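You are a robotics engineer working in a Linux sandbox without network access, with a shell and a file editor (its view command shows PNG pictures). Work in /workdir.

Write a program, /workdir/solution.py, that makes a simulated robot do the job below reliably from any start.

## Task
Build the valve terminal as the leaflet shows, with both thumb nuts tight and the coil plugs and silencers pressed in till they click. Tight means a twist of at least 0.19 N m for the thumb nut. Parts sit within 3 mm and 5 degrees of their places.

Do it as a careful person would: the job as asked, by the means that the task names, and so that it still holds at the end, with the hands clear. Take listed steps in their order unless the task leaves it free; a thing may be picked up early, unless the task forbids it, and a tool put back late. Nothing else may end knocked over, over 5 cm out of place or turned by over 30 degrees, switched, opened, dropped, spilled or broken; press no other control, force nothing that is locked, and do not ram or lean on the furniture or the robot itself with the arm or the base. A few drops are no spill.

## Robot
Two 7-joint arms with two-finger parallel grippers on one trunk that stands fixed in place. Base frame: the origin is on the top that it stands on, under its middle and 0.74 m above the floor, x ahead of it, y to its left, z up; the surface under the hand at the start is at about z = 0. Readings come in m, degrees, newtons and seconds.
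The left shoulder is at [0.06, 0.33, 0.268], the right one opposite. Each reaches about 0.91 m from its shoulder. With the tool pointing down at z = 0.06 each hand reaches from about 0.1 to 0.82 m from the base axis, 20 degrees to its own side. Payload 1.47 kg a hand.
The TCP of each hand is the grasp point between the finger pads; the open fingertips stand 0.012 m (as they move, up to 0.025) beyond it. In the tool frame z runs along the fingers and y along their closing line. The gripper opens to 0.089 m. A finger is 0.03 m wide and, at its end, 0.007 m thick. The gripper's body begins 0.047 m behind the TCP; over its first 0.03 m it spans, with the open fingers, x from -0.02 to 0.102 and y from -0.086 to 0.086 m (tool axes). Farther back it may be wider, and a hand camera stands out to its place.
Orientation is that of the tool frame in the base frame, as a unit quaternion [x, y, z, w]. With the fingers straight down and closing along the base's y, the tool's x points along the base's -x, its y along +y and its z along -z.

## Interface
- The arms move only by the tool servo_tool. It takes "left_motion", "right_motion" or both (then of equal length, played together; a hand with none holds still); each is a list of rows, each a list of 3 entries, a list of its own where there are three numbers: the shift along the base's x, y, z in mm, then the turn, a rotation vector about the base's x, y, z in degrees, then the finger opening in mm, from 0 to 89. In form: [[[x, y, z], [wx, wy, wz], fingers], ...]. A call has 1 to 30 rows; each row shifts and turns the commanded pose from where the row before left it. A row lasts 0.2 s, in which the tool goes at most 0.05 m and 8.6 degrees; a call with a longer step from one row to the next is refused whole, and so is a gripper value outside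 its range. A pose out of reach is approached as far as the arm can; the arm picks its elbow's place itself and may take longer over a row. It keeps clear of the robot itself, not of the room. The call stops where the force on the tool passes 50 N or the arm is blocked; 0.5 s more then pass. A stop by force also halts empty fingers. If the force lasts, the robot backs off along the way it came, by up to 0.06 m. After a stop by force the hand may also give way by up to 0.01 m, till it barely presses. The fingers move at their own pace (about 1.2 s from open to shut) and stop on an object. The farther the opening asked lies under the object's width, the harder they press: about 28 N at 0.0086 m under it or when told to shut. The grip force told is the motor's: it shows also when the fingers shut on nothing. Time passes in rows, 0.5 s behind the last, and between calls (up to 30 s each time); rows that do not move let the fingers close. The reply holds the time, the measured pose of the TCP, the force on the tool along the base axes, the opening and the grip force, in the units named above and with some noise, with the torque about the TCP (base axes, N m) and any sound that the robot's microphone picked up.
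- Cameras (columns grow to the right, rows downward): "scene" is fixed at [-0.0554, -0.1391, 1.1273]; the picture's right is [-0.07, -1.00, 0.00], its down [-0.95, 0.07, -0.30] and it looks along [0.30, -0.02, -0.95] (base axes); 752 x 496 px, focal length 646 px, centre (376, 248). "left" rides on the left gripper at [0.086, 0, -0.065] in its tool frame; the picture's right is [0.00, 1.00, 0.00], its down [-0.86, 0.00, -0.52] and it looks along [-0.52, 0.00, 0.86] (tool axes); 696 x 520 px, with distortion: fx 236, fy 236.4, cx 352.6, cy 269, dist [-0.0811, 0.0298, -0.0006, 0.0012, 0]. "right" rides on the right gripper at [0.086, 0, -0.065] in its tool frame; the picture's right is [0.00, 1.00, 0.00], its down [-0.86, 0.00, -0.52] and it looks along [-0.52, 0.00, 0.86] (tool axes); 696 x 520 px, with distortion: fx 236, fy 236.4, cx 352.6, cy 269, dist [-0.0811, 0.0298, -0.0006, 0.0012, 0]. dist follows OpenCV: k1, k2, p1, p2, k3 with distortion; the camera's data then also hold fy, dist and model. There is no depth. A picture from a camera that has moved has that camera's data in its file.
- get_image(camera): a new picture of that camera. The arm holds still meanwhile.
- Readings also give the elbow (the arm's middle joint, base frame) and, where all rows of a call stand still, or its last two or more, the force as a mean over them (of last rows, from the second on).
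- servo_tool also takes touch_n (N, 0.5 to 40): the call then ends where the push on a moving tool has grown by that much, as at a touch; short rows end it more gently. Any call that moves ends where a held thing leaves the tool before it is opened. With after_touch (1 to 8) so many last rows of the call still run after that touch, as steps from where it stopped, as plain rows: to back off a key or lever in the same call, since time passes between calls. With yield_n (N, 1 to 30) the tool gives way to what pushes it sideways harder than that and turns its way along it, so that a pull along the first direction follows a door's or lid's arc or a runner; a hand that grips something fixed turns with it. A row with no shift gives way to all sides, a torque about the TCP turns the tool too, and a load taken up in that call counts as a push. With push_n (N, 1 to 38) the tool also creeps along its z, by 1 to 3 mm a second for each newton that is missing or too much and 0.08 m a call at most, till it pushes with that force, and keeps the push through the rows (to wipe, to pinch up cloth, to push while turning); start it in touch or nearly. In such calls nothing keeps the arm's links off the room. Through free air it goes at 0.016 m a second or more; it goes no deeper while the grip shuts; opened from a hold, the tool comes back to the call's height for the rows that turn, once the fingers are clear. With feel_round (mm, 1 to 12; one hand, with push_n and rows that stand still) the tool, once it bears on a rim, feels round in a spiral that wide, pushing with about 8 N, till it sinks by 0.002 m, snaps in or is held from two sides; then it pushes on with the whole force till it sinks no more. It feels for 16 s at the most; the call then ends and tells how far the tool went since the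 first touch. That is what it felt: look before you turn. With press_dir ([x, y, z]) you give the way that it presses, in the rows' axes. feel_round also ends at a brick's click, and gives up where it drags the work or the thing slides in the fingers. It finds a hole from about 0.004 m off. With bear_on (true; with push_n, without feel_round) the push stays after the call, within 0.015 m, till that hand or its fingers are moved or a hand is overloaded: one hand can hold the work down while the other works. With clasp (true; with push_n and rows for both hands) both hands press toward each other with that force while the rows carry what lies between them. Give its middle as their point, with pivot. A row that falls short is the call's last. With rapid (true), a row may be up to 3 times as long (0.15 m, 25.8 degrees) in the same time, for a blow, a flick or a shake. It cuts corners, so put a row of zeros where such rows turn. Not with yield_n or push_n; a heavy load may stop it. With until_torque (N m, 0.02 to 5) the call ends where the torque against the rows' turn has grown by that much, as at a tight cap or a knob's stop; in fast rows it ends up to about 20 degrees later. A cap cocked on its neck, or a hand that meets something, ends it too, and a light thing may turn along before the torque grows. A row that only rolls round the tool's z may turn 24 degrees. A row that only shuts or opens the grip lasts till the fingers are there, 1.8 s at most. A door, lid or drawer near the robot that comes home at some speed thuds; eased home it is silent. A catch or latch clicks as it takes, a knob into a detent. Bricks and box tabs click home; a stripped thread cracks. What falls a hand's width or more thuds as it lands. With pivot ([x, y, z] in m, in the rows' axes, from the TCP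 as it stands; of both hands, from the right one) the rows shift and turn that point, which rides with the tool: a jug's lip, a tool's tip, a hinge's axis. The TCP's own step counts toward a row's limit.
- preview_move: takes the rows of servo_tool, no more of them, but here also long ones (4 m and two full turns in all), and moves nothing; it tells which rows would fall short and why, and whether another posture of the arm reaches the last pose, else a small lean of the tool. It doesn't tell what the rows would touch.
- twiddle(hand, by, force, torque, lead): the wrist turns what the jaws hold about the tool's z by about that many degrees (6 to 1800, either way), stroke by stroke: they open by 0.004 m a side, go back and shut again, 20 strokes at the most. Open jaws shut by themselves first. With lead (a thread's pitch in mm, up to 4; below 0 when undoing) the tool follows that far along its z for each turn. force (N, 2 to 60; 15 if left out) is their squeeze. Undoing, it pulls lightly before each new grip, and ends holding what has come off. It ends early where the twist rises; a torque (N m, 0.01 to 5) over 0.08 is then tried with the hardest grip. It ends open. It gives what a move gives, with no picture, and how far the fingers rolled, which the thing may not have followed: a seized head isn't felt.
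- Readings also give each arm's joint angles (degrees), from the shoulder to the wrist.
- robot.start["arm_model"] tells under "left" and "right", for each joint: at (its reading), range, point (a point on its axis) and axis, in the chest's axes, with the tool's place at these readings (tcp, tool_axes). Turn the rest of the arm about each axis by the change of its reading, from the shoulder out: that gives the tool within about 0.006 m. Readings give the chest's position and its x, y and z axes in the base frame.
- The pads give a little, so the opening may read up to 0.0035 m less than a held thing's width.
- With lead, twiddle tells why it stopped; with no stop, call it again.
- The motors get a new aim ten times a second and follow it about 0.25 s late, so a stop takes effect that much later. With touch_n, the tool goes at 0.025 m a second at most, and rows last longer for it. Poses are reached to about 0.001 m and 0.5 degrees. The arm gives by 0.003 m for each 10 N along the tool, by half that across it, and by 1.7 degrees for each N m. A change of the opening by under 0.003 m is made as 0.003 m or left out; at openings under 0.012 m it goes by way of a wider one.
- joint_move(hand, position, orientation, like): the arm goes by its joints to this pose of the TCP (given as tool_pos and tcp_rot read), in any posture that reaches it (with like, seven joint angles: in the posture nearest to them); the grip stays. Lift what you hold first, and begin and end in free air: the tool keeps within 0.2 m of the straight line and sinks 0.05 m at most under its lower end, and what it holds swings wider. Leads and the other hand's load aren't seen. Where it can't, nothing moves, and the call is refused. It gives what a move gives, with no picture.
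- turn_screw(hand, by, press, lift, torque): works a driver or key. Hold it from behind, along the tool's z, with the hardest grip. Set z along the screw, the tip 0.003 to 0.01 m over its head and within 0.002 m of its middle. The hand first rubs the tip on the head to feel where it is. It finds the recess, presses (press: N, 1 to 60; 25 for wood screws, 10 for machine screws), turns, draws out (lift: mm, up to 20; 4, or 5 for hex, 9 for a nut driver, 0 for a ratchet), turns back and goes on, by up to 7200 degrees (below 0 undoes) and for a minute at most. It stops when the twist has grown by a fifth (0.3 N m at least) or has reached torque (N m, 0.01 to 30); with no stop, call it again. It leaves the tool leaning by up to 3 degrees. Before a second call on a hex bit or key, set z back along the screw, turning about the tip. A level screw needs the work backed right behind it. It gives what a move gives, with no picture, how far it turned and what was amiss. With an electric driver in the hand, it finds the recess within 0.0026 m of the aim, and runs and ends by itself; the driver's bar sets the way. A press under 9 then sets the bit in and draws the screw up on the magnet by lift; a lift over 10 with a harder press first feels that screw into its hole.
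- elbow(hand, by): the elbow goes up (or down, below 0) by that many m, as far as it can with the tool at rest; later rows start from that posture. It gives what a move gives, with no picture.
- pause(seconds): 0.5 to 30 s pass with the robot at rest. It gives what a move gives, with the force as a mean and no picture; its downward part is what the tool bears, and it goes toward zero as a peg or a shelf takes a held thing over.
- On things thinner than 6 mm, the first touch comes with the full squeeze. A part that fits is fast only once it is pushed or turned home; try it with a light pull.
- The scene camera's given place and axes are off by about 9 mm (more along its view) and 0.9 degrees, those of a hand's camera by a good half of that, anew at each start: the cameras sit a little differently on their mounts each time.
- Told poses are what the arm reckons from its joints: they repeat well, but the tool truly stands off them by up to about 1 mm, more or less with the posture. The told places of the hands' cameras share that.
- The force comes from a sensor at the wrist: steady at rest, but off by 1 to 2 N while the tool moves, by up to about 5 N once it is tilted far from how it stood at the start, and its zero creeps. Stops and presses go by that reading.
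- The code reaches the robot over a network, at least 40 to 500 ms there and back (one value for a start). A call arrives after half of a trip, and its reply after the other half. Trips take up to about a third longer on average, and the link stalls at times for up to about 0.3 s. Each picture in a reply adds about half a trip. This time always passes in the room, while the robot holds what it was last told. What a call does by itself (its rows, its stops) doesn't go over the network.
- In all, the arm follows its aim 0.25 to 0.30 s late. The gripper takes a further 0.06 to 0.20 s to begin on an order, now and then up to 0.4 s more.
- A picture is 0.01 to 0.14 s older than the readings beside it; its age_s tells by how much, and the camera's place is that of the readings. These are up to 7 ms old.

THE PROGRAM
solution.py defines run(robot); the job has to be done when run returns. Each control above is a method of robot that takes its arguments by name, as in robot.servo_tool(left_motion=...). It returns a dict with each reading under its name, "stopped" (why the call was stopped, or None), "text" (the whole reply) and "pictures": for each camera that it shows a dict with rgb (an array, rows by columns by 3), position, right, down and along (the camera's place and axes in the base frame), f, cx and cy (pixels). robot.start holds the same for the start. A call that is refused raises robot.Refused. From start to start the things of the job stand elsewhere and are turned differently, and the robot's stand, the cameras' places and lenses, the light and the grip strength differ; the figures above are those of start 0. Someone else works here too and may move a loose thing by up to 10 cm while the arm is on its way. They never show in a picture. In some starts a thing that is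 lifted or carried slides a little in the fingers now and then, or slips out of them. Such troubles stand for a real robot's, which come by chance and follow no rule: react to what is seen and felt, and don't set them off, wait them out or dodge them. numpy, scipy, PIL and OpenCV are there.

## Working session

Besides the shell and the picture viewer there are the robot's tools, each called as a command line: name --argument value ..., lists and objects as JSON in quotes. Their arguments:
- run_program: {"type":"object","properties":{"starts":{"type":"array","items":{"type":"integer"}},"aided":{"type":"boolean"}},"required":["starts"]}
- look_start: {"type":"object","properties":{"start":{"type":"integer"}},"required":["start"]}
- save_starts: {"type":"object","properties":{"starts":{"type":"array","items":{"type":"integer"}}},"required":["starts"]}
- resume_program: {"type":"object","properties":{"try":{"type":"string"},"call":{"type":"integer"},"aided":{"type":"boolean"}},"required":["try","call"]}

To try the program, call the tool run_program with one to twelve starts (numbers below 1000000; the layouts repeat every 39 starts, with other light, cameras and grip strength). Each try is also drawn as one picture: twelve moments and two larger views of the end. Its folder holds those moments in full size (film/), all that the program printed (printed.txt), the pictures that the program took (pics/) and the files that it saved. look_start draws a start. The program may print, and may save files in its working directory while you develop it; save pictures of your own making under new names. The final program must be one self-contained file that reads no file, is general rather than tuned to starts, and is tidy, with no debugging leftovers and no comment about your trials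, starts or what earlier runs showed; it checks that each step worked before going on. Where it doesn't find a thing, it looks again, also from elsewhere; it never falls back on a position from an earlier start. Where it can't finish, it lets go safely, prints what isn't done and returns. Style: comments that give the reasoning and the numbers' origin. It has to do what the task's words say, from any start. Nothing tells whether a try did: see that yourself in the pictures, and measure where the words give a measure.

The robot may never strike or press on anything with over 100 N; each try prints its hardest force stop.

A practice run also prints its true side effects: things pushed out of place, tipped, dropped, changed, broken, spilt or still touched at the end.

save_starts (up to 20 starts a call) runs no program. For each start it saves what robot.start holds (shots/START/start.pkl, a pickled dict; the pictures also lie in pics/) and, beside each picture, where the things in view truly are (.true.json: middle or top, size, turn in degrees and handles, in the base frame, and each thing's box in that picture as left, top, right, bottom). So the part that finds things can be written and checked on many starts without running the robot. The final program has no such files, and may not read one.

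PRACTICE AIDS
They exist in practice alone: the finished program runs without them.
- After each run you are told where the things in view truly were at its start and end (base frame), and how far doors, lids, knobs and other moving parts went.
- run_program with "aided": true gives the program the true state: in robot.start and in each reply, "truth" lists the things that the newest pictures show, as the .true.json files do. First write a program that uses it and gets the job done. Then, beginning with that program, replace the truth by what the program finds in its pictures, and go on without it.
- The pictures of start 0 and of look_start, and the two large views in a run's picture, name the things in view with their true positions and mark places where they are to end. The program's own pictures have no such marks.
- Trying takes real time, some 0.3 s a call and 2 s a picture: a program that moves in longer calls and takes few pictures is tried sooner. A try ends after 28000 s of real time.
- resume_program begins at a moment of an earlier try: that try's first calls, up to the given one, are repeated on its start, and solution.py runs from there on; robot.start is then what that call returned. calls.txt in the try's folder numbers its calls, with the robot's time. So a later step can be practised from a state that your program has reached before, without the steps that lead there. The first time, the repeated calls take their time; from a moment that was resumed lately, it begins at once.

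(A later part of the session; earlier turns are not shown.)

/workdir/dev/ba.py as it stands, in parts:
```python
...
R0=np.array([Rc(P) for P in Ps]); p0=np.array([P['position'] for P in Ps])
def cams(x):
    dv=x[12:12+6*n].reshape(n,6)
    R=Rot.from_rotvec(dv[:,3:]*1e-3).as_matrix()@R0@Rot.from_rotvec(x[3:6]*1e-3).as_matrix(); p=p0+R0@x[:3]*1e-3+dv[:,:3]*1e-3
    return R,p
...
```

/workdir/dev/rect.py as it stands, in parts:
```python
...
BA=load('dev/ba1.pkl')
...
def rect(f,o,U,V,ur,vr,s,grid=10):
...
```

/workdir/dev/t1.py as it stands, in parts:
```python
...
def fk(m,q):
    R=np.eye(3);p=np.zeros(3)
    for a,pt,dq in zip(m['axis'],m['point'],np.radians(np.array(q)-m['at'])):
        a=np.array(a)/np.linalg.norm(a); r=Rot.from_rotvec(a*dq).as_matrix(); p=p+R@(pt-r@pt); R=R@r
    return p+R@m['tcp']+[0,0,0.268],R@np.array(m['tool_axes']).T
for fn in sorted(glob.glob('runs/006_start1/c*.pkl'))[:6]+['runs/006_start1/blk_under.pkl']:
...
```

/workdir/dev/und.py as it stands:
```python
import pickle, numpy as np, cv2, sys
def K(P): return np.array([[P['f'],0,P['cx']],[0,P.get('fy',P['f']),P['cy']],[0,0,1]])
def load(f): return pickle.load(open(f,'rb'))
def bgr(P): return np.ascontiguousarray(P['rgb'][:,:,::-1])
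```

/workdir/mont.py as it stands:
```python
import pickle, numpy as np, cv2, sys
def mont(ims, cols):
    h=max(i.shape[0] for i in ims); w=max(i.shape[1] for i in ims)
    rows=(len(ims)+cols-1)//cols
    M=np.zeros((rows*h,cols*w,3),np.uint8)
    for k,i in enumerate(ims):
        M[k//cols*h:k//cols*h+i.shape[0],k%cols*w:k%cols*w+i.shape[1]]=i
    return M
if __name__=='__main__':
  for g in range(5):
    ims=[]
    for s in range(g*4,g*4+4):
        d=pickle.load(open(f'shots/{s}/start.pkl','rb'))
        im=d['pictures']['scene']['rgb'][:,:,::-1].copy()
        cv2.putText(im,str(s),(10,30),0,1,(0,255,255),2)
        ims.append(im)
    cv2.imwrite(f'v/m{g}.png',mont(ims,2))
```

View /workdir/v/a.png

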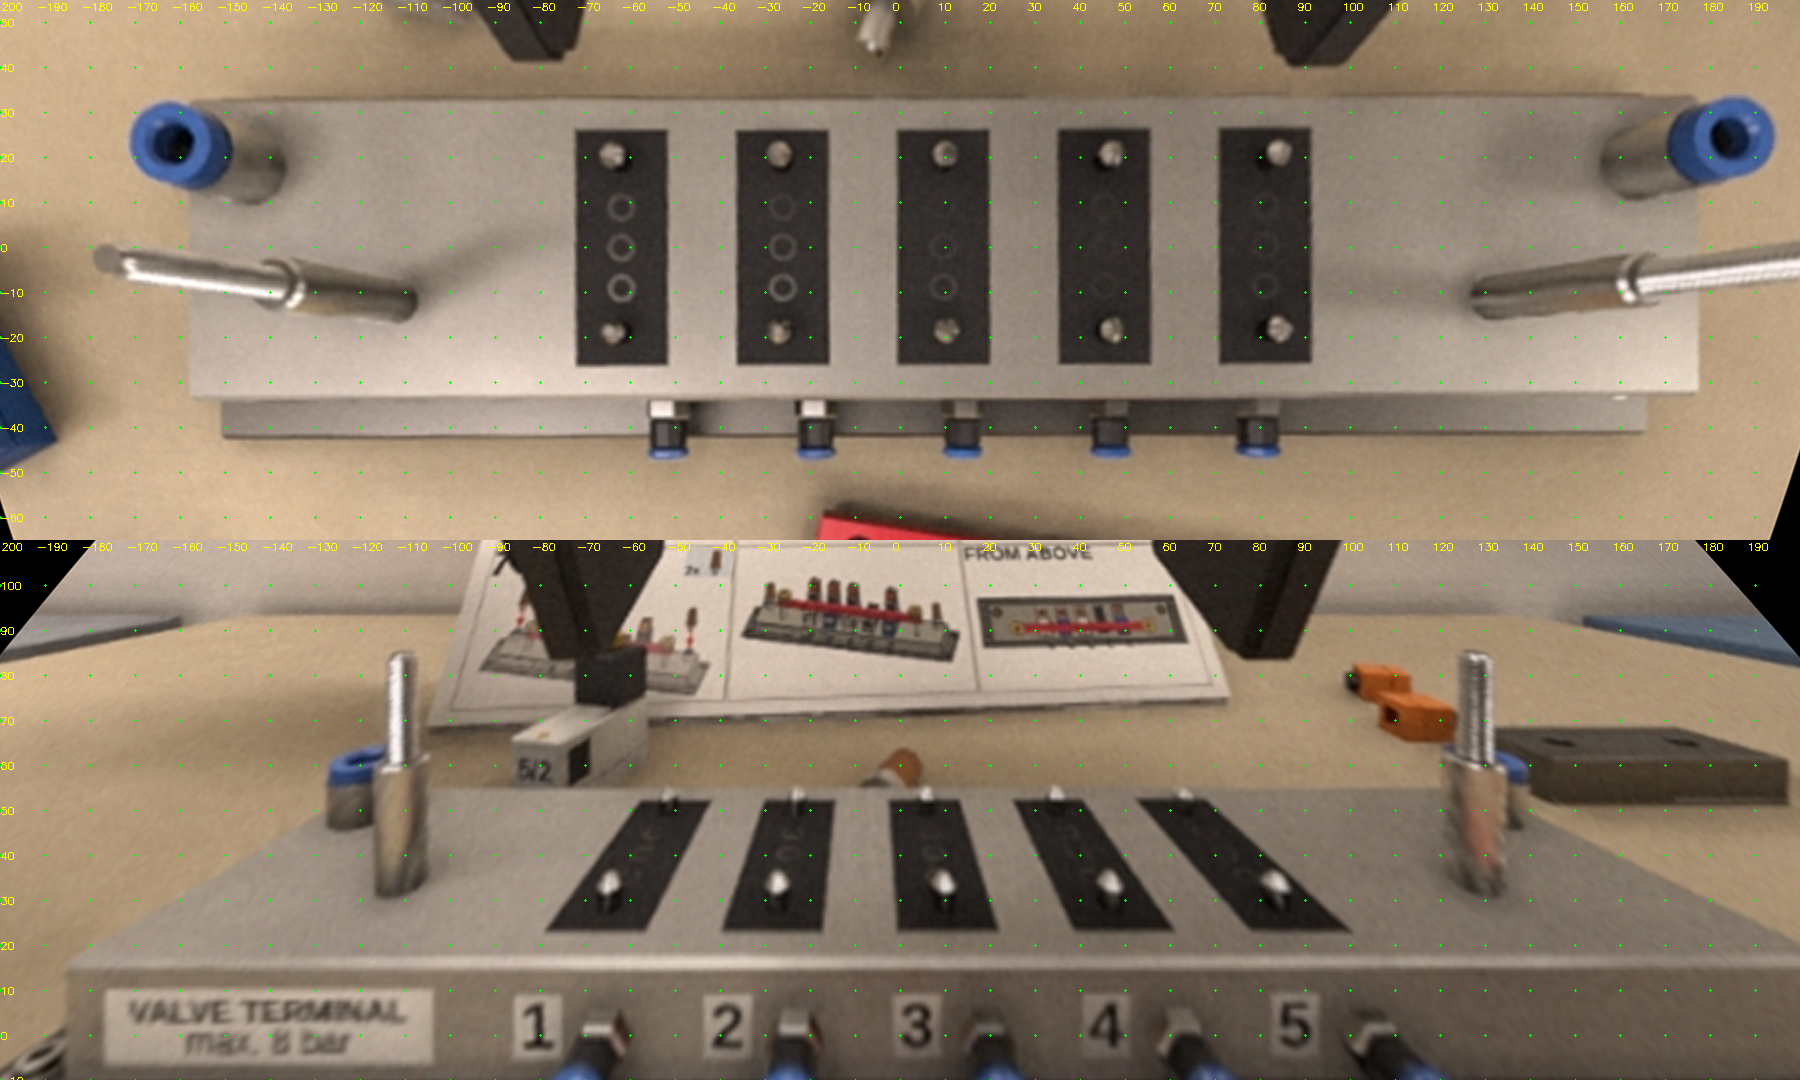

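```bash
cd /workdir; cat > dev/t2.py <<'E'
import sys; sys.path.insert(0,'dev')
from rect import *
C0=np.array([[0,-0.8557,-0.5175],[1,0,0],[0,-0.5175,0.8557]])
def tool(f):
    P=load(f)['P']; C=np.array([P['right'],P['down'],P['along']]).T; Rt=C@C0.T
    return P['position']*1e3-Rt@[86.3,0,-65],Rt
f='runs/006_start1/c9.pkl'; p,R=tool(f)
a=rect(f,p+R@[0,44.4,0],R[:,0],-R[:,2],(-30,30),(-20,40),10,5)
b=rect(f,p+R@[0,-44.4,0],R[:,0],-R[:,2],(-30,30),(-20,40),10,5)
f='runs/006_start1/blk_held.pkl'; p,R=tool(f)
c=rect(f,p+R@[15,0,0],R[:,1],-R[:,2],(-30,30),(-30,30),10,5)
im=mont([a,b,c],3); im=(255*(im/255.)**0.5).astype(np.uint8)
cv2.imwrite('v/a.png',im)
E
python3 dev/t2.py
```

```text
(no output)
```

View /workdir/v/a.png

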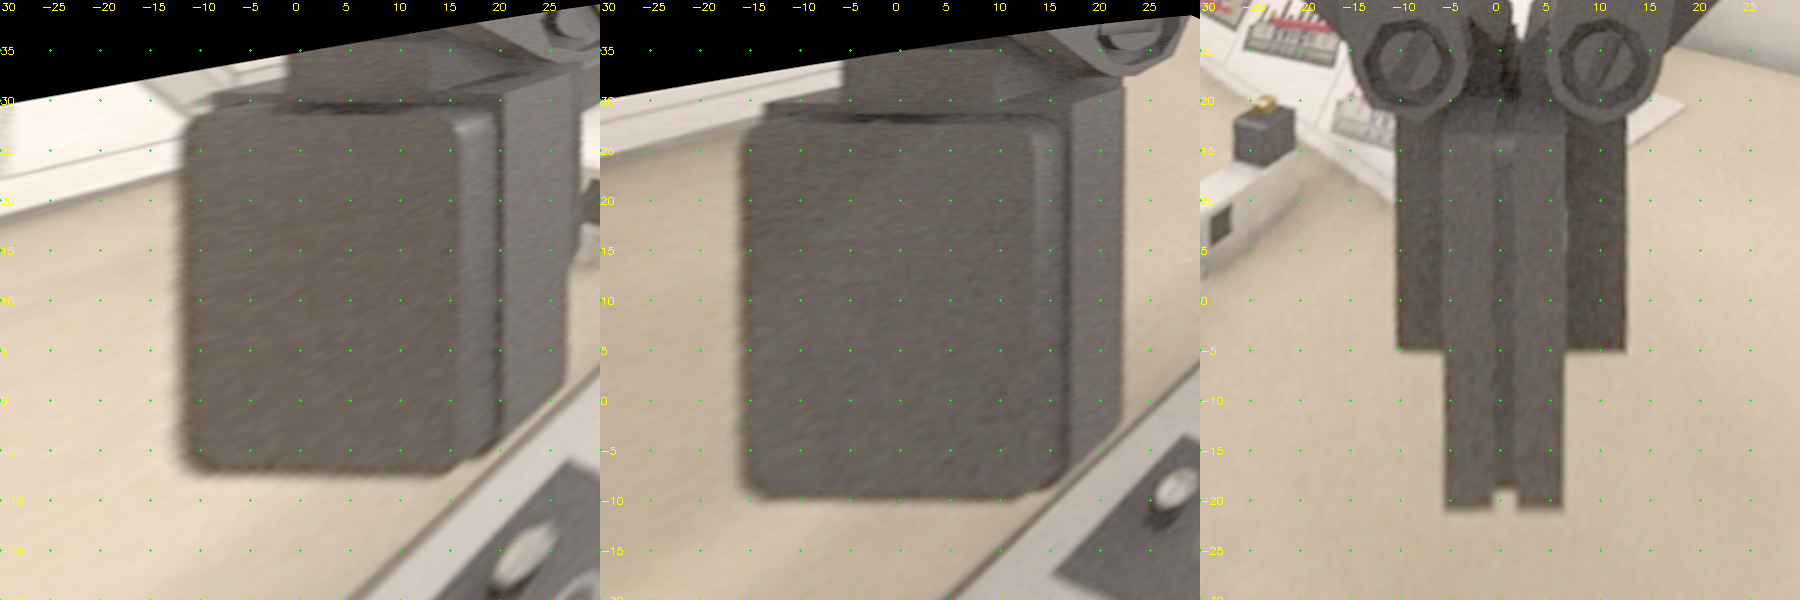

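```bash
cd /workdir; sed -e "s|^def cams(x):|C0=np.array([[0,-0.8557,-0.5175],[1,0,0],[0,-0.5175,0.8557]]); pT=np.array([d['state']['left_tool_pos'] for d in D])+R0@C0.T@[0.0864,0,-0.065]; DIFF=(p0-pT)*1e3; p0=pT\ndef cams(x):|" -e "s|^x=solve(x,1e-3,1e-3).*|x=solve(x,1e-3,0.3); dv=x[12:12+6*n].reshape(n,6); print(np.c_[dv[:,:3],DIFF].round(2), dv.std(0)); sys.exit()|" dev/ba.py > dev/ba2.py; python3 -u dev/ba2.py | tail -36
```

```text
[ 8.68762295e-02  4.65907443e-05 -6.48317714e-02] [[-0.0007, -0.8557, -0.5175], [1.0, -0.0013, 0.0007], [-0.0013, -0.5175, 0.8557]] [ 0.2995 -0.0033  0.2013] [-5.000e-04  5.139e-01 -8.579e-01]
4010 [274 282 266 167 206 174 335 351 339 268  48 263 299 297 294 246 307 344
 316 125  67  55 369 227 276 282 241 295 299 219 242 247]
med 0.036728865845532255 he [ 6.68 -2.02 17.18 -2.2  -3.23 -5.82] intr [ 0. -0. -0. -0.  0.  0.]
[[ 0.04 -0.07 -0.11 -0.06 -0.77 -0.04]
 [-0.16  0.17 -0.    0.17 -0.38  0.21]
 [ 0.2   0.1   0.34 -0.06 -0.72  0.15]
 [ 0.17 -0.27 -0.15 -0.07 -0.47 -0.17]
 [ 0.16  0.07 -0.23 -0.07 -0.05 -0.05]
 [ 0.17  0.15  0.06  0.05 -0.27  0.24]
 [ 0.66  0.61  0.5   0.3  -0.6   0.25]
 [ 0.3  -0.19  0.28  0.   -0.86  0.02]
 [ 0.2  -0.09  0.42 -0.08 -0.57  0.11]
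 [ 0.28 -0.02  0.27 -0.22 -0.71  0.27]
 [-0.05  0.44  0.1  -0.26 -0.56 -0.06]
 [-0.09  0.3  -0.01 -0.1  -0.63 -0.01]
 [ 0.09  0.03 -0.19  0.08 -0.63 -0.43]
 [ 0.   -0.02 -0.09  0.09 -0.73  0.25]
 [ 0.05 -0.22 -0.12 -0.14 -0.69 -0.06]
 [ 0.19  0.01  0.01  0.14 -0.65  0.19]
 [ 0.29  0.29  0.16  0.09 -0.69 -0.21]
 [ 0.07 -0.19 -0.06  0.14 -0.67 -0.38]
 [-0.08 -0.29 -0.33  0.06 -0.72 -0.14]
 [-0.37 -0.06  0.05 -0.37 -0.9  -0.2 ]
 [-0.39 -0.01 -0.24  0.03 -0.59 -0.09]
 [-0.24  0.25 -0.2   0.   -0.73  0.02]
 [-0.09  0.11 -0.13  0.16 -0.58 -0.23]
 [-0.09  0.06  0.02  0.4  -0.92  0.04]
 [-0.29  0.2   0.04  0.06 -0.65  0.04]
 [-0.11 -0.43  0.35 -0.03 -1.15  0.39]
 [-0.11  0.04 -0.2   0.18 -0.72 -0.07]
 [-0.21 -0.03 -0.12  0.17 -0.56  0.09]
 [-0.22 -0.5  -0.11 -0.12 -0.88 -0.14]
 [-0.22 -0.07 -0.16  0.14 -0.78  0.23]
 [-0.09 -0.06  0.12  0.33 -0.66  0.63]
 [-0.07 -0.35 -0.29  0.14 -0.55 -0.06]] [0.22196721 0.23657522 0.21130468 0.89530876 0.53600458 0.50706617]
```

```bash
cd /workdir; cat > dev/t2.py <<'E'
import sys; sys.path.insert(0,'dev')
from rect import *
import rect as RR
a=np.radians(-62); X=np.array([np.cos(a),np.sin(a),0]); Y=np.array([-np.sin(a),np.cos(a),0]); Z=np.array([0,0,1.]); o=np.array([273,329,0.])
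f='runs/004_start1/v3.pkl'; g='runs/004_start1/v1.pkl'
ims=[rect(f,o-11*X,-Y,Z,(-35,35),(-5,65),8,5),rect(g,o+30*Z,-Y,X,(-35,35),(-25,45),8,5),rect(g,o+59*Z,-Y,X,(-35,35),(-25,45),8,5)]
BA['he']=np.zeros(6)
for f,o in (('blk_side',[300,80,220]),('blk_end',[300,30,260])):
    ims.append(rect(f'runs/006_start1/{f}.pkl',o,[1,0,0],[0,0,1],(-130,130),(-40,220),2.15,20))
ims.append(rect('runs/006_start1/blk_side.pkl',[0,330,0],[1,0,0],[0,0,1],(-100,360),(-40,420),1.2,40))
im=mont(ims,3); im=(255*(im/255.)**0.7).astype(np.uint8)
cv2.imwrite('v/a.png',im)
E
python3 dev/t2.py
```

```text
(no output)
```

View /workdir/v/a.png

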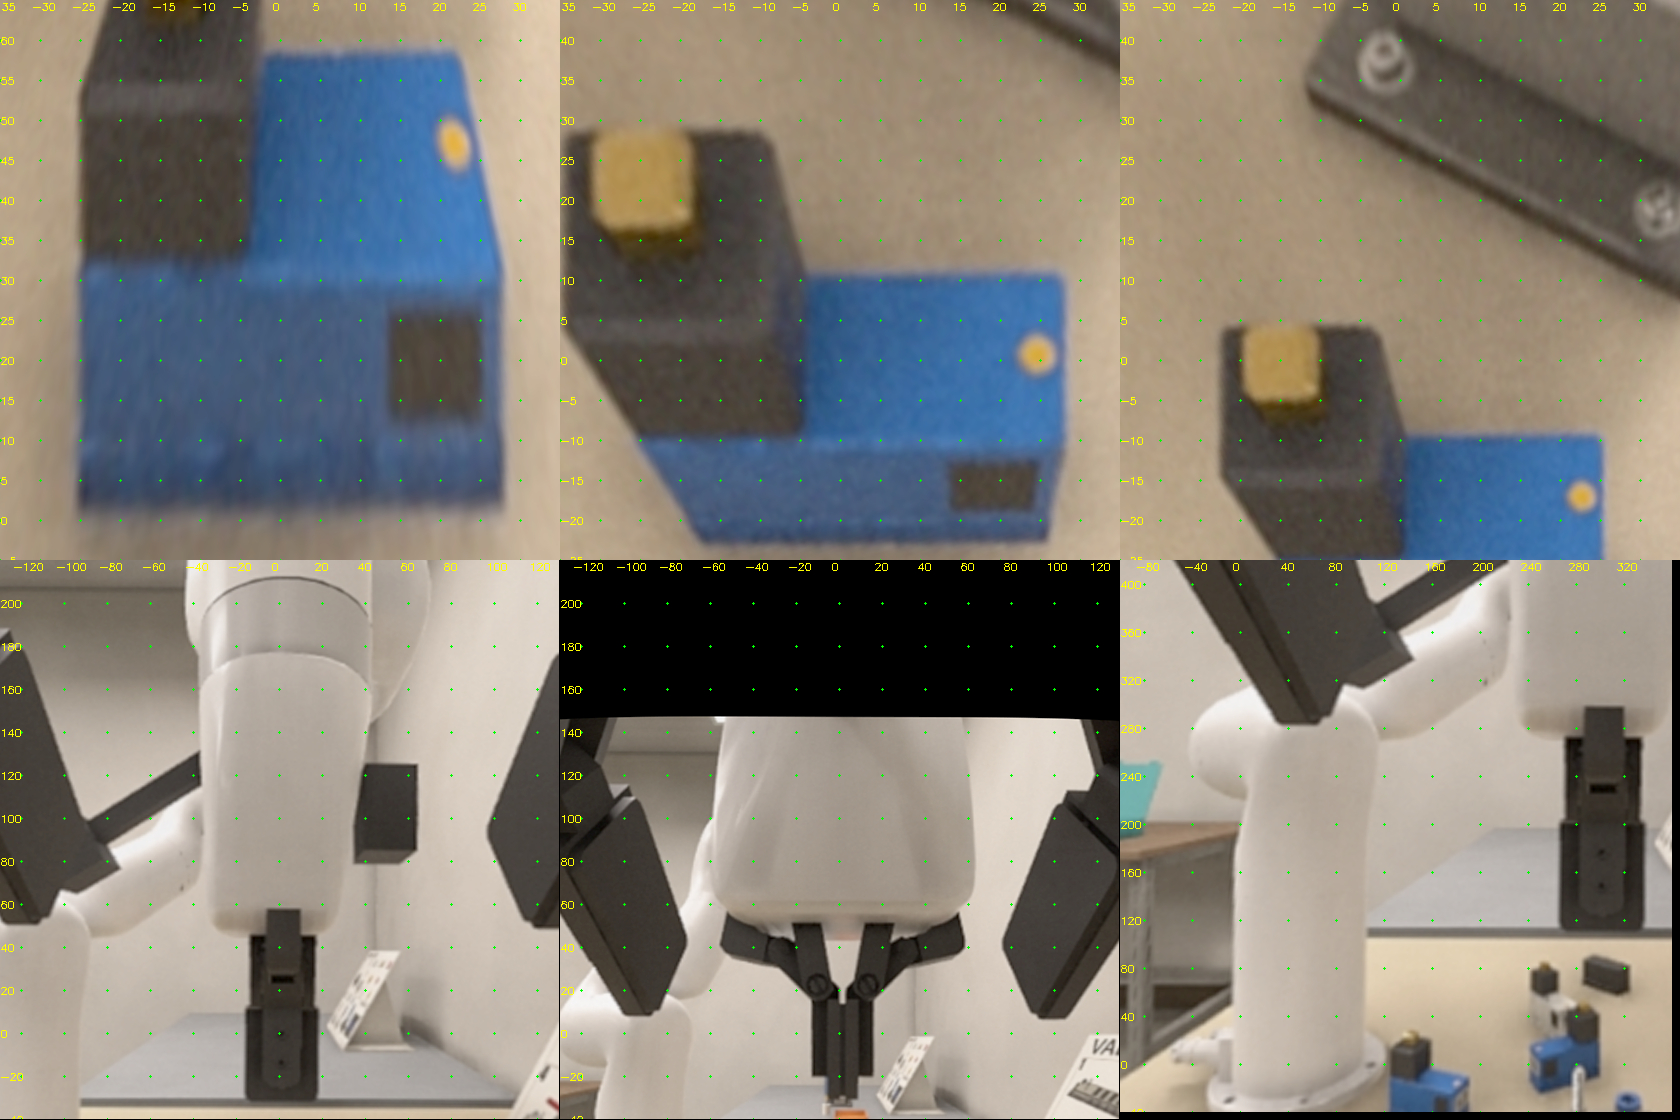

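```bash
cd /workdir; mkdir -p src; cat > src/00_head.py <<'E'
"""Builds the valve terminal of the leaflet with two arms and their hand cameras.

Lengths are millimetres, angles degrees, forces newtons; a pose is a 4 x 4 matrix.
"""
import itertools
from collections import namedtuple

import cv2
import numpy as np
from scipy.spatial.transform import Rotation

X, Y, Z = np.eye(3)


class Setback(Exception):
    """A step did not work out; the caller may look again and try anew."""


# ---------------------------------------------------------------- poses

def shift(x=0.0, y=0.0, z=0.0):
    pose = np.eye(4)
    pose[:3, 3] = x, y, z
    return pose


def turn(vector):
    """The rotation about a vector by as many degrees as it is long."""
    pose = np.eye(4)
    pose[:3, :3] = cv2.Rodrigues(np.radians(np.asarray(vector, float)))[0]
    return pose


def frame(x, y, z, origin):
    """The pose with these axes, made exactly square."""
    u, _, v = np.linalg.svd(np.column_stack([x, y, z]))
    pose = shift(*origin)
    pose[:3, :3] = u @ v
    return pose


def inverse(pose):
    back = np.eye(4)
    back[:3, :3] = pose[:3, :3].T
    back[:3, 3] = -pose[:3, 3] @ pose[:3, :3]
    return back


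def apply(pose, points):
    """Points (n x 3) moved by one pose, or by each of a stack of poses."""
    points = np.asarray(points, float)
    if points.ndim == 1:
        return pose[..., :3, :3] @ points + pose[..., :3, 3]
    return points @ np.swapaxes(pose[..., :3, :3], -1, -2) + pose[..., None, :3, 3]


def difference(start, end):
    """The shift and the rotation vector, in base axes, from one pose to another."""
    spin = Rotation.from_matrix(end[..., :3, :3] @ np.swapaxes(start[..., :3, :3], -1, -2))
    return np.concatenate([end[..., :3, 3] - start[..., :3, 3], spin.as_rotvec(degrees=True)], -1)


def moved(pose, step):
    """The pose after a step as difference() gives it."""
    result = turn(step[3:]) @ pose
    result[:3, 3] = pose[:3, 3] + step[:3]
    return result


def raised(pose, height):
    return shift(z=height) @ pose


def length(vectors):
    return np.linalg.norm(vectors, axis=-1)


def unit(vectors):
    return vectors / np.maximum(length(vectors), 1e-9)[..., None]


def heading(pose):
    """The angle of a pose's x axis about the vertical."""
    return np.degrees(np.arctan2(pose[1, 0], pose[0, 0]))


E
cat > src/10_shapes.py <<'E'
# ---------------------------------------------------------------- shapes

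# A box, or an upright rod, with rounded edges. Without a colour it only hides things and is in the way.
Solid = namedtuple("Solid", "is_rod centre half colour rounding")


def box(xs, ys, zs, colour=None, rounding=0.0):
    low, high = np.sort([xs, ys, zs]).T.astype(float)
    return Solid(False, (low + high) / 2, (high - low) / 2, colour, rounding)


def rod(x, y, radius, zs, colour=None, rounding=0.0):
    return box((x - radius, x + radius), (y - radius, y + radius), zs, colour, rounding)._replace(is_rod=True)


def spheres_in(solid, radius):
    """Spheres (x, y, z, r) of at most this radius that fill a solid."""
    radius = min(radius, solid.half.min())
    reach = solid.half - radius
    lines = [np.linspace(-a, a, int(np.ceil(2 * a / (1.4 * radius) - 1e-6)) + 1) for a in reach]
    centres = np.array(list(itertools.product(*lines)))
    if solid.is_rod:
        centres[:, :2] *= np.minimum(1, reach[0] / np.maximum(length(centres[:, :2]), 1e-9))[:, None]
    return np.column_stack([centres + solid.centre, np.full(len(centres), radius)])


def carry(pose, spheres):
    """Spheres moved by one pose or by each of a stack of poses."""
    centres = apply(pose, spheres[:, :3])
    return np.concatenate([centres, np.broadcast_to(spheres[:, 3:], centres.shape[:-1] + (1,))], -1)


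class Obstacles:
    """Posed solids, kept in arrays for distances and lines of sight."""

    def __init__(self, posed):
        posed = list(posed)
        self.into = np.array([inverse(pose @ shift(*s.centre)) for pose, s in posed]).reshape(-1, 4, 4)
        self.centre = np.array([apply(pose, s.centre) for pose, s in posed]).reshape(-1, 3)
        self.half = np.array([s.half for _, s in posed]).reshape(-1, 3)
        self.is_rod = np.array([s.is_rod for _, s in posed], bool)
        self.extent = np.einsum("mji,mj->mi", np.abs(self.into[:, :3, :3]), self.half)

    def clearance(self, spheres, most=40.0):
        """For each set of spheres (... x n x 4), its least distance from any solid, capped at most."""
        flat = spheres.reshape(-1, 4)
        least = np.full(len(flat), most)
        low, high = flat[:, :3] - flat[:, 3:] - most, flat[:, :3] + flat[:, 3:] + most
        near = ((self.centre + self.extent > low.min(0)) & (self.centre - self.extent < high.max(0))).all(1)
        for k in np.flatnonzero(near):
            rows = np.flatnonzero(((high > self.centre[k] - self.extent[k])
                                   & (low < self.centre[k] + self.extent[k])).all(1))
            local = np.abs(apply(self.into[k], flat[rows, :3]))
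            if self.is_rod[k]:
                local = np.column_stack([length(local[:, :2]), local[:, 2]])
            beyond = local - self.half[k, 3 - local.shape[1]:]
            distance = length(np.maximum(beyond, 0)) + np.minimum(beyond.max(1), 0) - flat[rows, 3]
            least[rows] = np.minimum(least[rows], distance)
        return least.reshape(spheres.shape[:-1]).min(-1)

    def hide(self, eye, points, grown=0.0):
        """Which points lie behind a solid, seen from the eye; the solids are taken larger by grown."""
        hidden = np.zeros(len(points), bool)
        rays, span = unit(points - eye), length(points - eye)
        to_centre = self.centre - eye
        along = np.maximum(to_centre @ rays.T, 0)
        near = (to_centre ** 2).sum(1)[:, None] - along ** 2 < (length(self.half + abs(grown)) ** 2)[:, None]
        for k in np.flatnonzero(near.any(1) & (self.half + grown > 0).all(1)):
            rows = np.flatnonzero(near[k] & ~hidden)
            start, half = apply(self.into[k], eye), self.half[k] + grown
            way = rays[rows] @ self.into[k, :3, :3].T + 1e-12
            first, second = (-half - start) / way, (half - start) / way
            enter, leave = np.minimum(first, second).max(1), np.maximum(first, second).min(1)
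            if self.is_rod[k]:
                square = (way[:, :2] ** 2).sum(1)
                middle = -(way[:, :2] @ start[:2]) / square
                chord = middle ** 2 - (start[:2] @ start[:2] - half[0] ** 2) / square
                root = np.sqrt(np.maximum(chord, 0))
                enter, leave = np.maximum(enter, middle - root), np.minimum(leave, middle + root)
            hidden[rows] = (enter < leave) & (leave > 0) & (enter < span[rows] - 0.3)
        return hidden


E
cat > src/30_robot.py <<'E'
# ---------------------------------------------------------------- the robot's body

DOWN = np.diag([-1.0, 1.0, -1.0, 1.0])  # fingers down, the camera on the robot's side
WIDEST = 89.0
FINGER_HALF = 15.0


def tip_reach(opening):
    """How far the fingertips stand beyond the TCP: they swing on 55 mm links, 12 mm out when open, 25 at most."""
    return np.sqrt(55.0 ** 2 - (opening / 2 - 9.0) ** 2) - 29.8


def finger_solids(opening):
    """Both fingers with their knuckles in the tool frame, each with the sphere size that models it."""
    tip, inner = tip_reach(opening), opening / 2
    pieces = [(FINGER_HALF, 0, 7, -16, 0, 3.5), (FINGER_HALF + 1, 0, 13, -42, -16, 6.5),
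              (18, 0, 20, -60, -40, 10), (12, 15, 50, -76, -52, 12)]
    return [(box((-wide, wide), (side * (inner + near), side * (inner + far)), (tip + back, tip + front)), radius)
            for side in (-1, 1) for wide, near, far, back, front, radius in pieces]


# The gripper's body and wrist, its camera with the stalk, and the box on its other side.
HAND_BODY = np.vstack([
    spheres_in(box((-24, 24), (-58, 58), (-100, -47)), 22), spheres_in(box((-35, 35), (-52, 52), (-160, -90)), 35),
    spheres_in(rod(0, 0, 44, (-280, -130)), 44), spheres_in(box((68, 106), (-19, 19), (-88, -47)), 15),
    [[45, 0, -115, 14], [65, 0, -100, 14]], spheres_in(box((-62, -28), (-24, 24), (-124, -74)), 14)])


def hand_spheres(opening):
    return np.vstack([spheres_in(solid, radius) for solid, radius in finger_solids(opening)] + [HAND_BODY])


# The trunk: its round foot, the bracket on it, and the room that its mast takes up.
TRUNK = [rod(0, 0, 50, (0, 70)), box((-105, 62), (-32, 32), (55, 100)), box((-330, -20), (-45, 45), (90, 900))]


class Chain:
    """One arm's kinematics, from the model that the robot tells."""

    def __init__(self, model, chest):
        self.rest = np.array(model["at"])
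        self.low, self.high = np.array(model["range"]).T
        self.points = apply(chest, 1000 * np.array(model["point"]))
        self.axes = unit(np.array(model["axis"]) @ chest[:3, :3].T)
        self.tool = chest @ frame(*model["tool_axes"], 1000 * np.array(model["tcp"]))
        self.cross = np.cross(np.eye(3), self.axes[:, None])
        self.shoulder = self.points[0]
        x, y, z = self.shoulder
        self.column = [rod(x, y, 66, (0, 16)), rod(x, y, 54, (0, z)), rod(x, y, 95, (z - 55, z + 55)),
                       box((x - 115, x), (y - 25, y + 25), (0, 50))]

    def links(self, joints):
        """How each of the seven links has moved from its told rest, for a stack of postures."""
        angle = np.radians(joints - self.rest)[..., None, None]
        each = np.zeros(joints.shape + (4, 4))
        each[..., :3, :3] = np.eye(3) + np.sin(angle) * self.cross + (1 - np.cos(angle)) * (self.cross @ self.cross)
        each[..., :3, 3] = self.points - (each[..., :3, :3] @ self.points[..., None])[..., 0]
        each[..., 3, 3] = 1
        for k in range(1, 7):
            each[:, k] = each[:, k - 1] @ each[:, k]
        return each

    def joint_places(self, links):
        return (links[..., :3, :3] @ self.points[..., None])[..., 0] + links[..., :3, 3]

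    def tool_poses(self, joints):
        return self.links(joints)[:, 6] @ self.tool

    def solve(self, targets, joints, steps):
        """Damped least squares from a stack of postures; also tells which of them got there."""
        lever = 250.0  # mm that count as much as a radian
        for step in range(steps + 1):
            links = self.links(joints)
            tool = links[:, 6] @ self.tool
            error = difference(tool, np.broadcast_to(targets, tool.shape))
            arrived = (length(error[:, :3]) < 0.3) & (length(error[:, 3:]) < 0.1)
            if step == steps or arrived.all():
                return joints, arrived
            error[:, 3:] = np.radians(error[:, 3:]) * lever
            axes = (links[..., :3, :3] @ self.axes[..., None])[..., 0]
            slope = np.concatenate([np.cross(axes, tool[:, None, :3, 3] - self.joint_places(links)), axes * lever], -1)
            normal = np.swapaxes(slope, 1, 2) @ slope + 60.0 * np.eye(6)
            change = np.degrees(slope @ np.linalg.solve(normal, error[..., None]))[..., 0]
            joints = joints + change * np.minimum(1, 35 / np.maximum(np.abs(change).max(1), 1e-9))[:, None]

    def postures(self, target):
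        """Postures all round the elbow's circle that reach a pose, within the joints' ranges or not."""
        way = target[:3, 3] - self.shoulder
        bearing = np.degrees(np.arctan2(way[1], way[0]))
        sense = np.sign(self.axes[0, 2])  # the two arms count their roll joints in opposite senses
        seeds = np.array([[sense * (bearing + swing), -20 - 0.7 * abs(swing), -sense * swing, 135, roll, bend, 0.0]
                          for swing in (-85, -65, -45, -25, -10, 10, 25, 45, 65, 85)
                          for roll, bend in ((-sense * swing, 70), (90, 60), (-90, 60))])
        tools = self.tool_poses(seeds)
        flange = (self.links(seeds)[:, 6, :3, :3] @ self.axes[6] * tools[:, :3, 2]).sum(1)
        seeds[:, 6] = flange * np.degrees(np.arctan2(tools[:, :3, 1] @ target[:3, 0], tools[:, :3, 0] @ target[:3, 0]))
        joints, arrived = self.solve(target, seeds, 22)
        joints = joints[arrived]
        twin = joints.copy()  # the shoulder reaches the same place bent the other way
        twin[:, [0, 2]] += 180
        twin[:, 1] *= -1
        middle = (self.low + self.high) / 2
        return (np.vstack([joints, twin]) - middle + 180) % 360 - 180 + middle

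    def slack(self, joints):
        """How far the joint nearest to the end of its range is from it."""
        return np.minimum(joints - self.low, self.high - joints).min(-1)

    def arm_spheres(self, joints):
        """Spheres round the links, from the upper arm (first five) by the forearm to the wrist (last three)."""
        places = self.joint_places(self.links(joints))
        layout = [(1, 2, 0.45, 62), (1, 2, 0.7, 62), (2, 3, 0.0, 65), (2, 3, 1.0, 85), (3, 4, 0.25, 75),
                  (3, 4, 0.5, 65), (3, 4, 0.75, 65), (3, 4, 1.0, 72)]
        return np.stack([np.column_stack([places[:, a] + part * (places[:, b] - places[:, a]), np.full(len(places), r)])
                         for a, b, part, r in layout], 1)


E
cat > dev/t3.py <<'E'
import sys,time; sys.path.insert(0,'dev')
from und import load
exec(''.join(open('src/'+f).read() for f in ['00_head.py','10_shapes.py','30_robot.py']))
np.set_printoptions(suppress=True,precision=1,linewidth=200)
d=load('shots/1/start.pkl'); chest=frame(*d['chest axes'],1000*np.array(d['chest position']))
for h in('left','right'):
    c=Chain(d['arm_model'][h],chest)
    for T in (shift(300,80,60)@DOWN,shift(300,80,100)@turn(45*Y)@DOWN,shift(300,80,100)@turn(-45*Y)@turn(180*Z)@DOWN):
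        t=time.time(); q=c.postures(T); t=time.time()-t; ok=c.slack(q)>5
        print(h,len(q),ok.sum(),round(t,3),np.abs(difference(c.tool_poses(q),np.broadcast_to(T,(len(q),4,4)))).max()); print(q[ok][::6])
print(len(hand_spheres(30)))
E
python3 dev/t3.py
```

```text
left 60 41 0.006 0.2025673609656451
[[ 132.3  -73.9  -85.1  146.8  -77.    79.3  -81.4]
 [ 124.4  -21.5  -82.8  151.8  -37.1   37.  -106.7]
 [  61.1   -4.2  -15.2  153.9   -2.2   30.2 -132.2]
 [   5.9   -5.3   41.3  153.8    7.    30.4 -138.9]
 [ -47.7   73.9   94.9  146.8  -77.    79.3  -81.4]
 [ -93.4    5.4  138.5  153.8   -7.    30.4 -128.7]
 [-148.7    4.2 -164.7  153.9    2.2   30.2 -135.4]]
left 60 42 0.005 0.3776822975974028
[[ 140.8  -84.   -90.7  117.6  -40.9   95.9 -100.8]
 [ 148.4  -43.6 -110.3  120.9  -10.4   78.9 -129.4]
 [  36.7   18.4   -5.4  120.    23.2   83.2 -160.7]
 [ -12.9   25.9   47.6  121.     7.2   78.3 -145.8]
 [ -39.2   84.    89.3  117.6  -40.9   95.9 -100.8]
 [ -31.6   43.6   69.7  120.9  -10.4   78.9 -129.4]
 [-166.4  -19.2 -161.   120.5   17.3   80.7 -155.2]]
left 60 46 0.005 0.2485841574875849
[[ 139.6  -54.1  -73.6  163.7 -100.8   88.2  132.4]
 [  84.1  -15.6  -21.4  163.3  -84.9   44.5  134.3]
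 [   8.8  -25.    53.   165.1  -68.7   20.9  126.5]
 [  -4.3  -47.3   88.   170.6   21.4    6.9   63.8]
 [  -0.3  -92.5  101.2  163.2   85.8   46.4   22.5]
 [ -40.4   54.1  106.4  163.7 -100.8   88.2  132.4]
 [ -95.9   15.6  158.6  163.3  -84.9   44.5  134.3]
 [-155.6  -28.9 -118.5  153.7   88.8  -69.3  -15.7]]
right 60 54 0.006 0.057792854534227445
[[ -48.   -74.    91.9  120.7   77.    80.3 -167.3]
 [ -62.6  -31.1  120.5  124.9   38.8   45.2 -147.7]
 [  45.8   16.6   13.9  127.1   -6.6   37.  -115.6]
 [  99.6   21.2  -40.3  126.4   21.7   39.2 -135.9]
 [ 169.1  -56.7 -100.6  121.8  -64.9   65.2  -77.9]
 [ 127.7  109.4 -106.   120.5   99.6  113.1 -168.1]
 [ 124.5   40.4  -68.8  123.6   50.1   51.9 -154.9]
 [-134.2  -16.6 -166.1  127.1   -6.6   37.  -115.6]
 [ -10.5   54.7   78.3  122.   -63.3   63.5  -78.6]]
right 58 35 0.012 0.05500426121705004
[[ -90.9  -55.7  116.2   91.5   63.4  111.6 -166.7]
 [  31.8   35.4   16.2   96.1   22.5   82.8 -141.8]
 [  48.    34.6   -3.8   95.2   31.7   86.9 -148.2]
 [  83.6   48.3  -52.9   92.3   56.1  104.6 -163.2]
 [-100.4  -44.7  133.8   92.8   52.1  101.  -161.1]
 [   4.7   47.6   51.6   97.    -0.    78.8 -125.1]]
right 60 55 0.006 0.21458289624075633
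[[ -20.  -101.2   92.8  133.6   77.6   56.    32.5]
 [ -24.1  -65.2  102.2  137.7   42.7   26.4   52. ]
 [  14.6   22.9   63.7  133.3  -82.7   63.9  134.6]
 [  75.4   10.8   -1.3  134.3  -69.9   46.1  130.4]
 [-166.5  -23.9 -114.9  133.2  -83.2   64.9  134.8]
 [ 159.2   88.8  -83.6  134.4   69.    45.    35.9]
 [ 150.    42.3  -76.6  140.3  -10.2   19.5   90.5]
 [-123.6  -11.4 -161.6  134.   -72.7   49.3  131.6]
 [ -51.3  -18.4  123.1  136.   -56.5   33.9  123. ]
 [   1.3   51.8   84.5  133.3  -98.1   91.4  134.5]]
119
```

```bash
cd /workdir; python3 - <<'E'
import pickle,cv2
from mont import mont
ims=[]
for s,h in [(2,'left'),(3,'right'),(5,'left'),(8,'right'),(9,'left'),(11,'right'),(12,'left'),(13,'right'),(15,'left'),(15,'right'),(16,'left'),(19,'right')]:
    d=pickle.load(open(f'shots/{s}/start.pkl','rb'))
    im=cv2.rotate(d['pictures'][h]['rgb'][:,:,::-1].copy(),cv2.ROTATE_180)
    cv2.putText(im,str(s)+h,(10,30),0,1,(0,255,255),2)
    ims.append(cv2.resize(im,None,fx=0.7,fy=0.7,interpolation=cv2.INTER_AREA))
cv2.imwrite('v/a.png',mont(ims,4))
E
```

```text
(no output)
```

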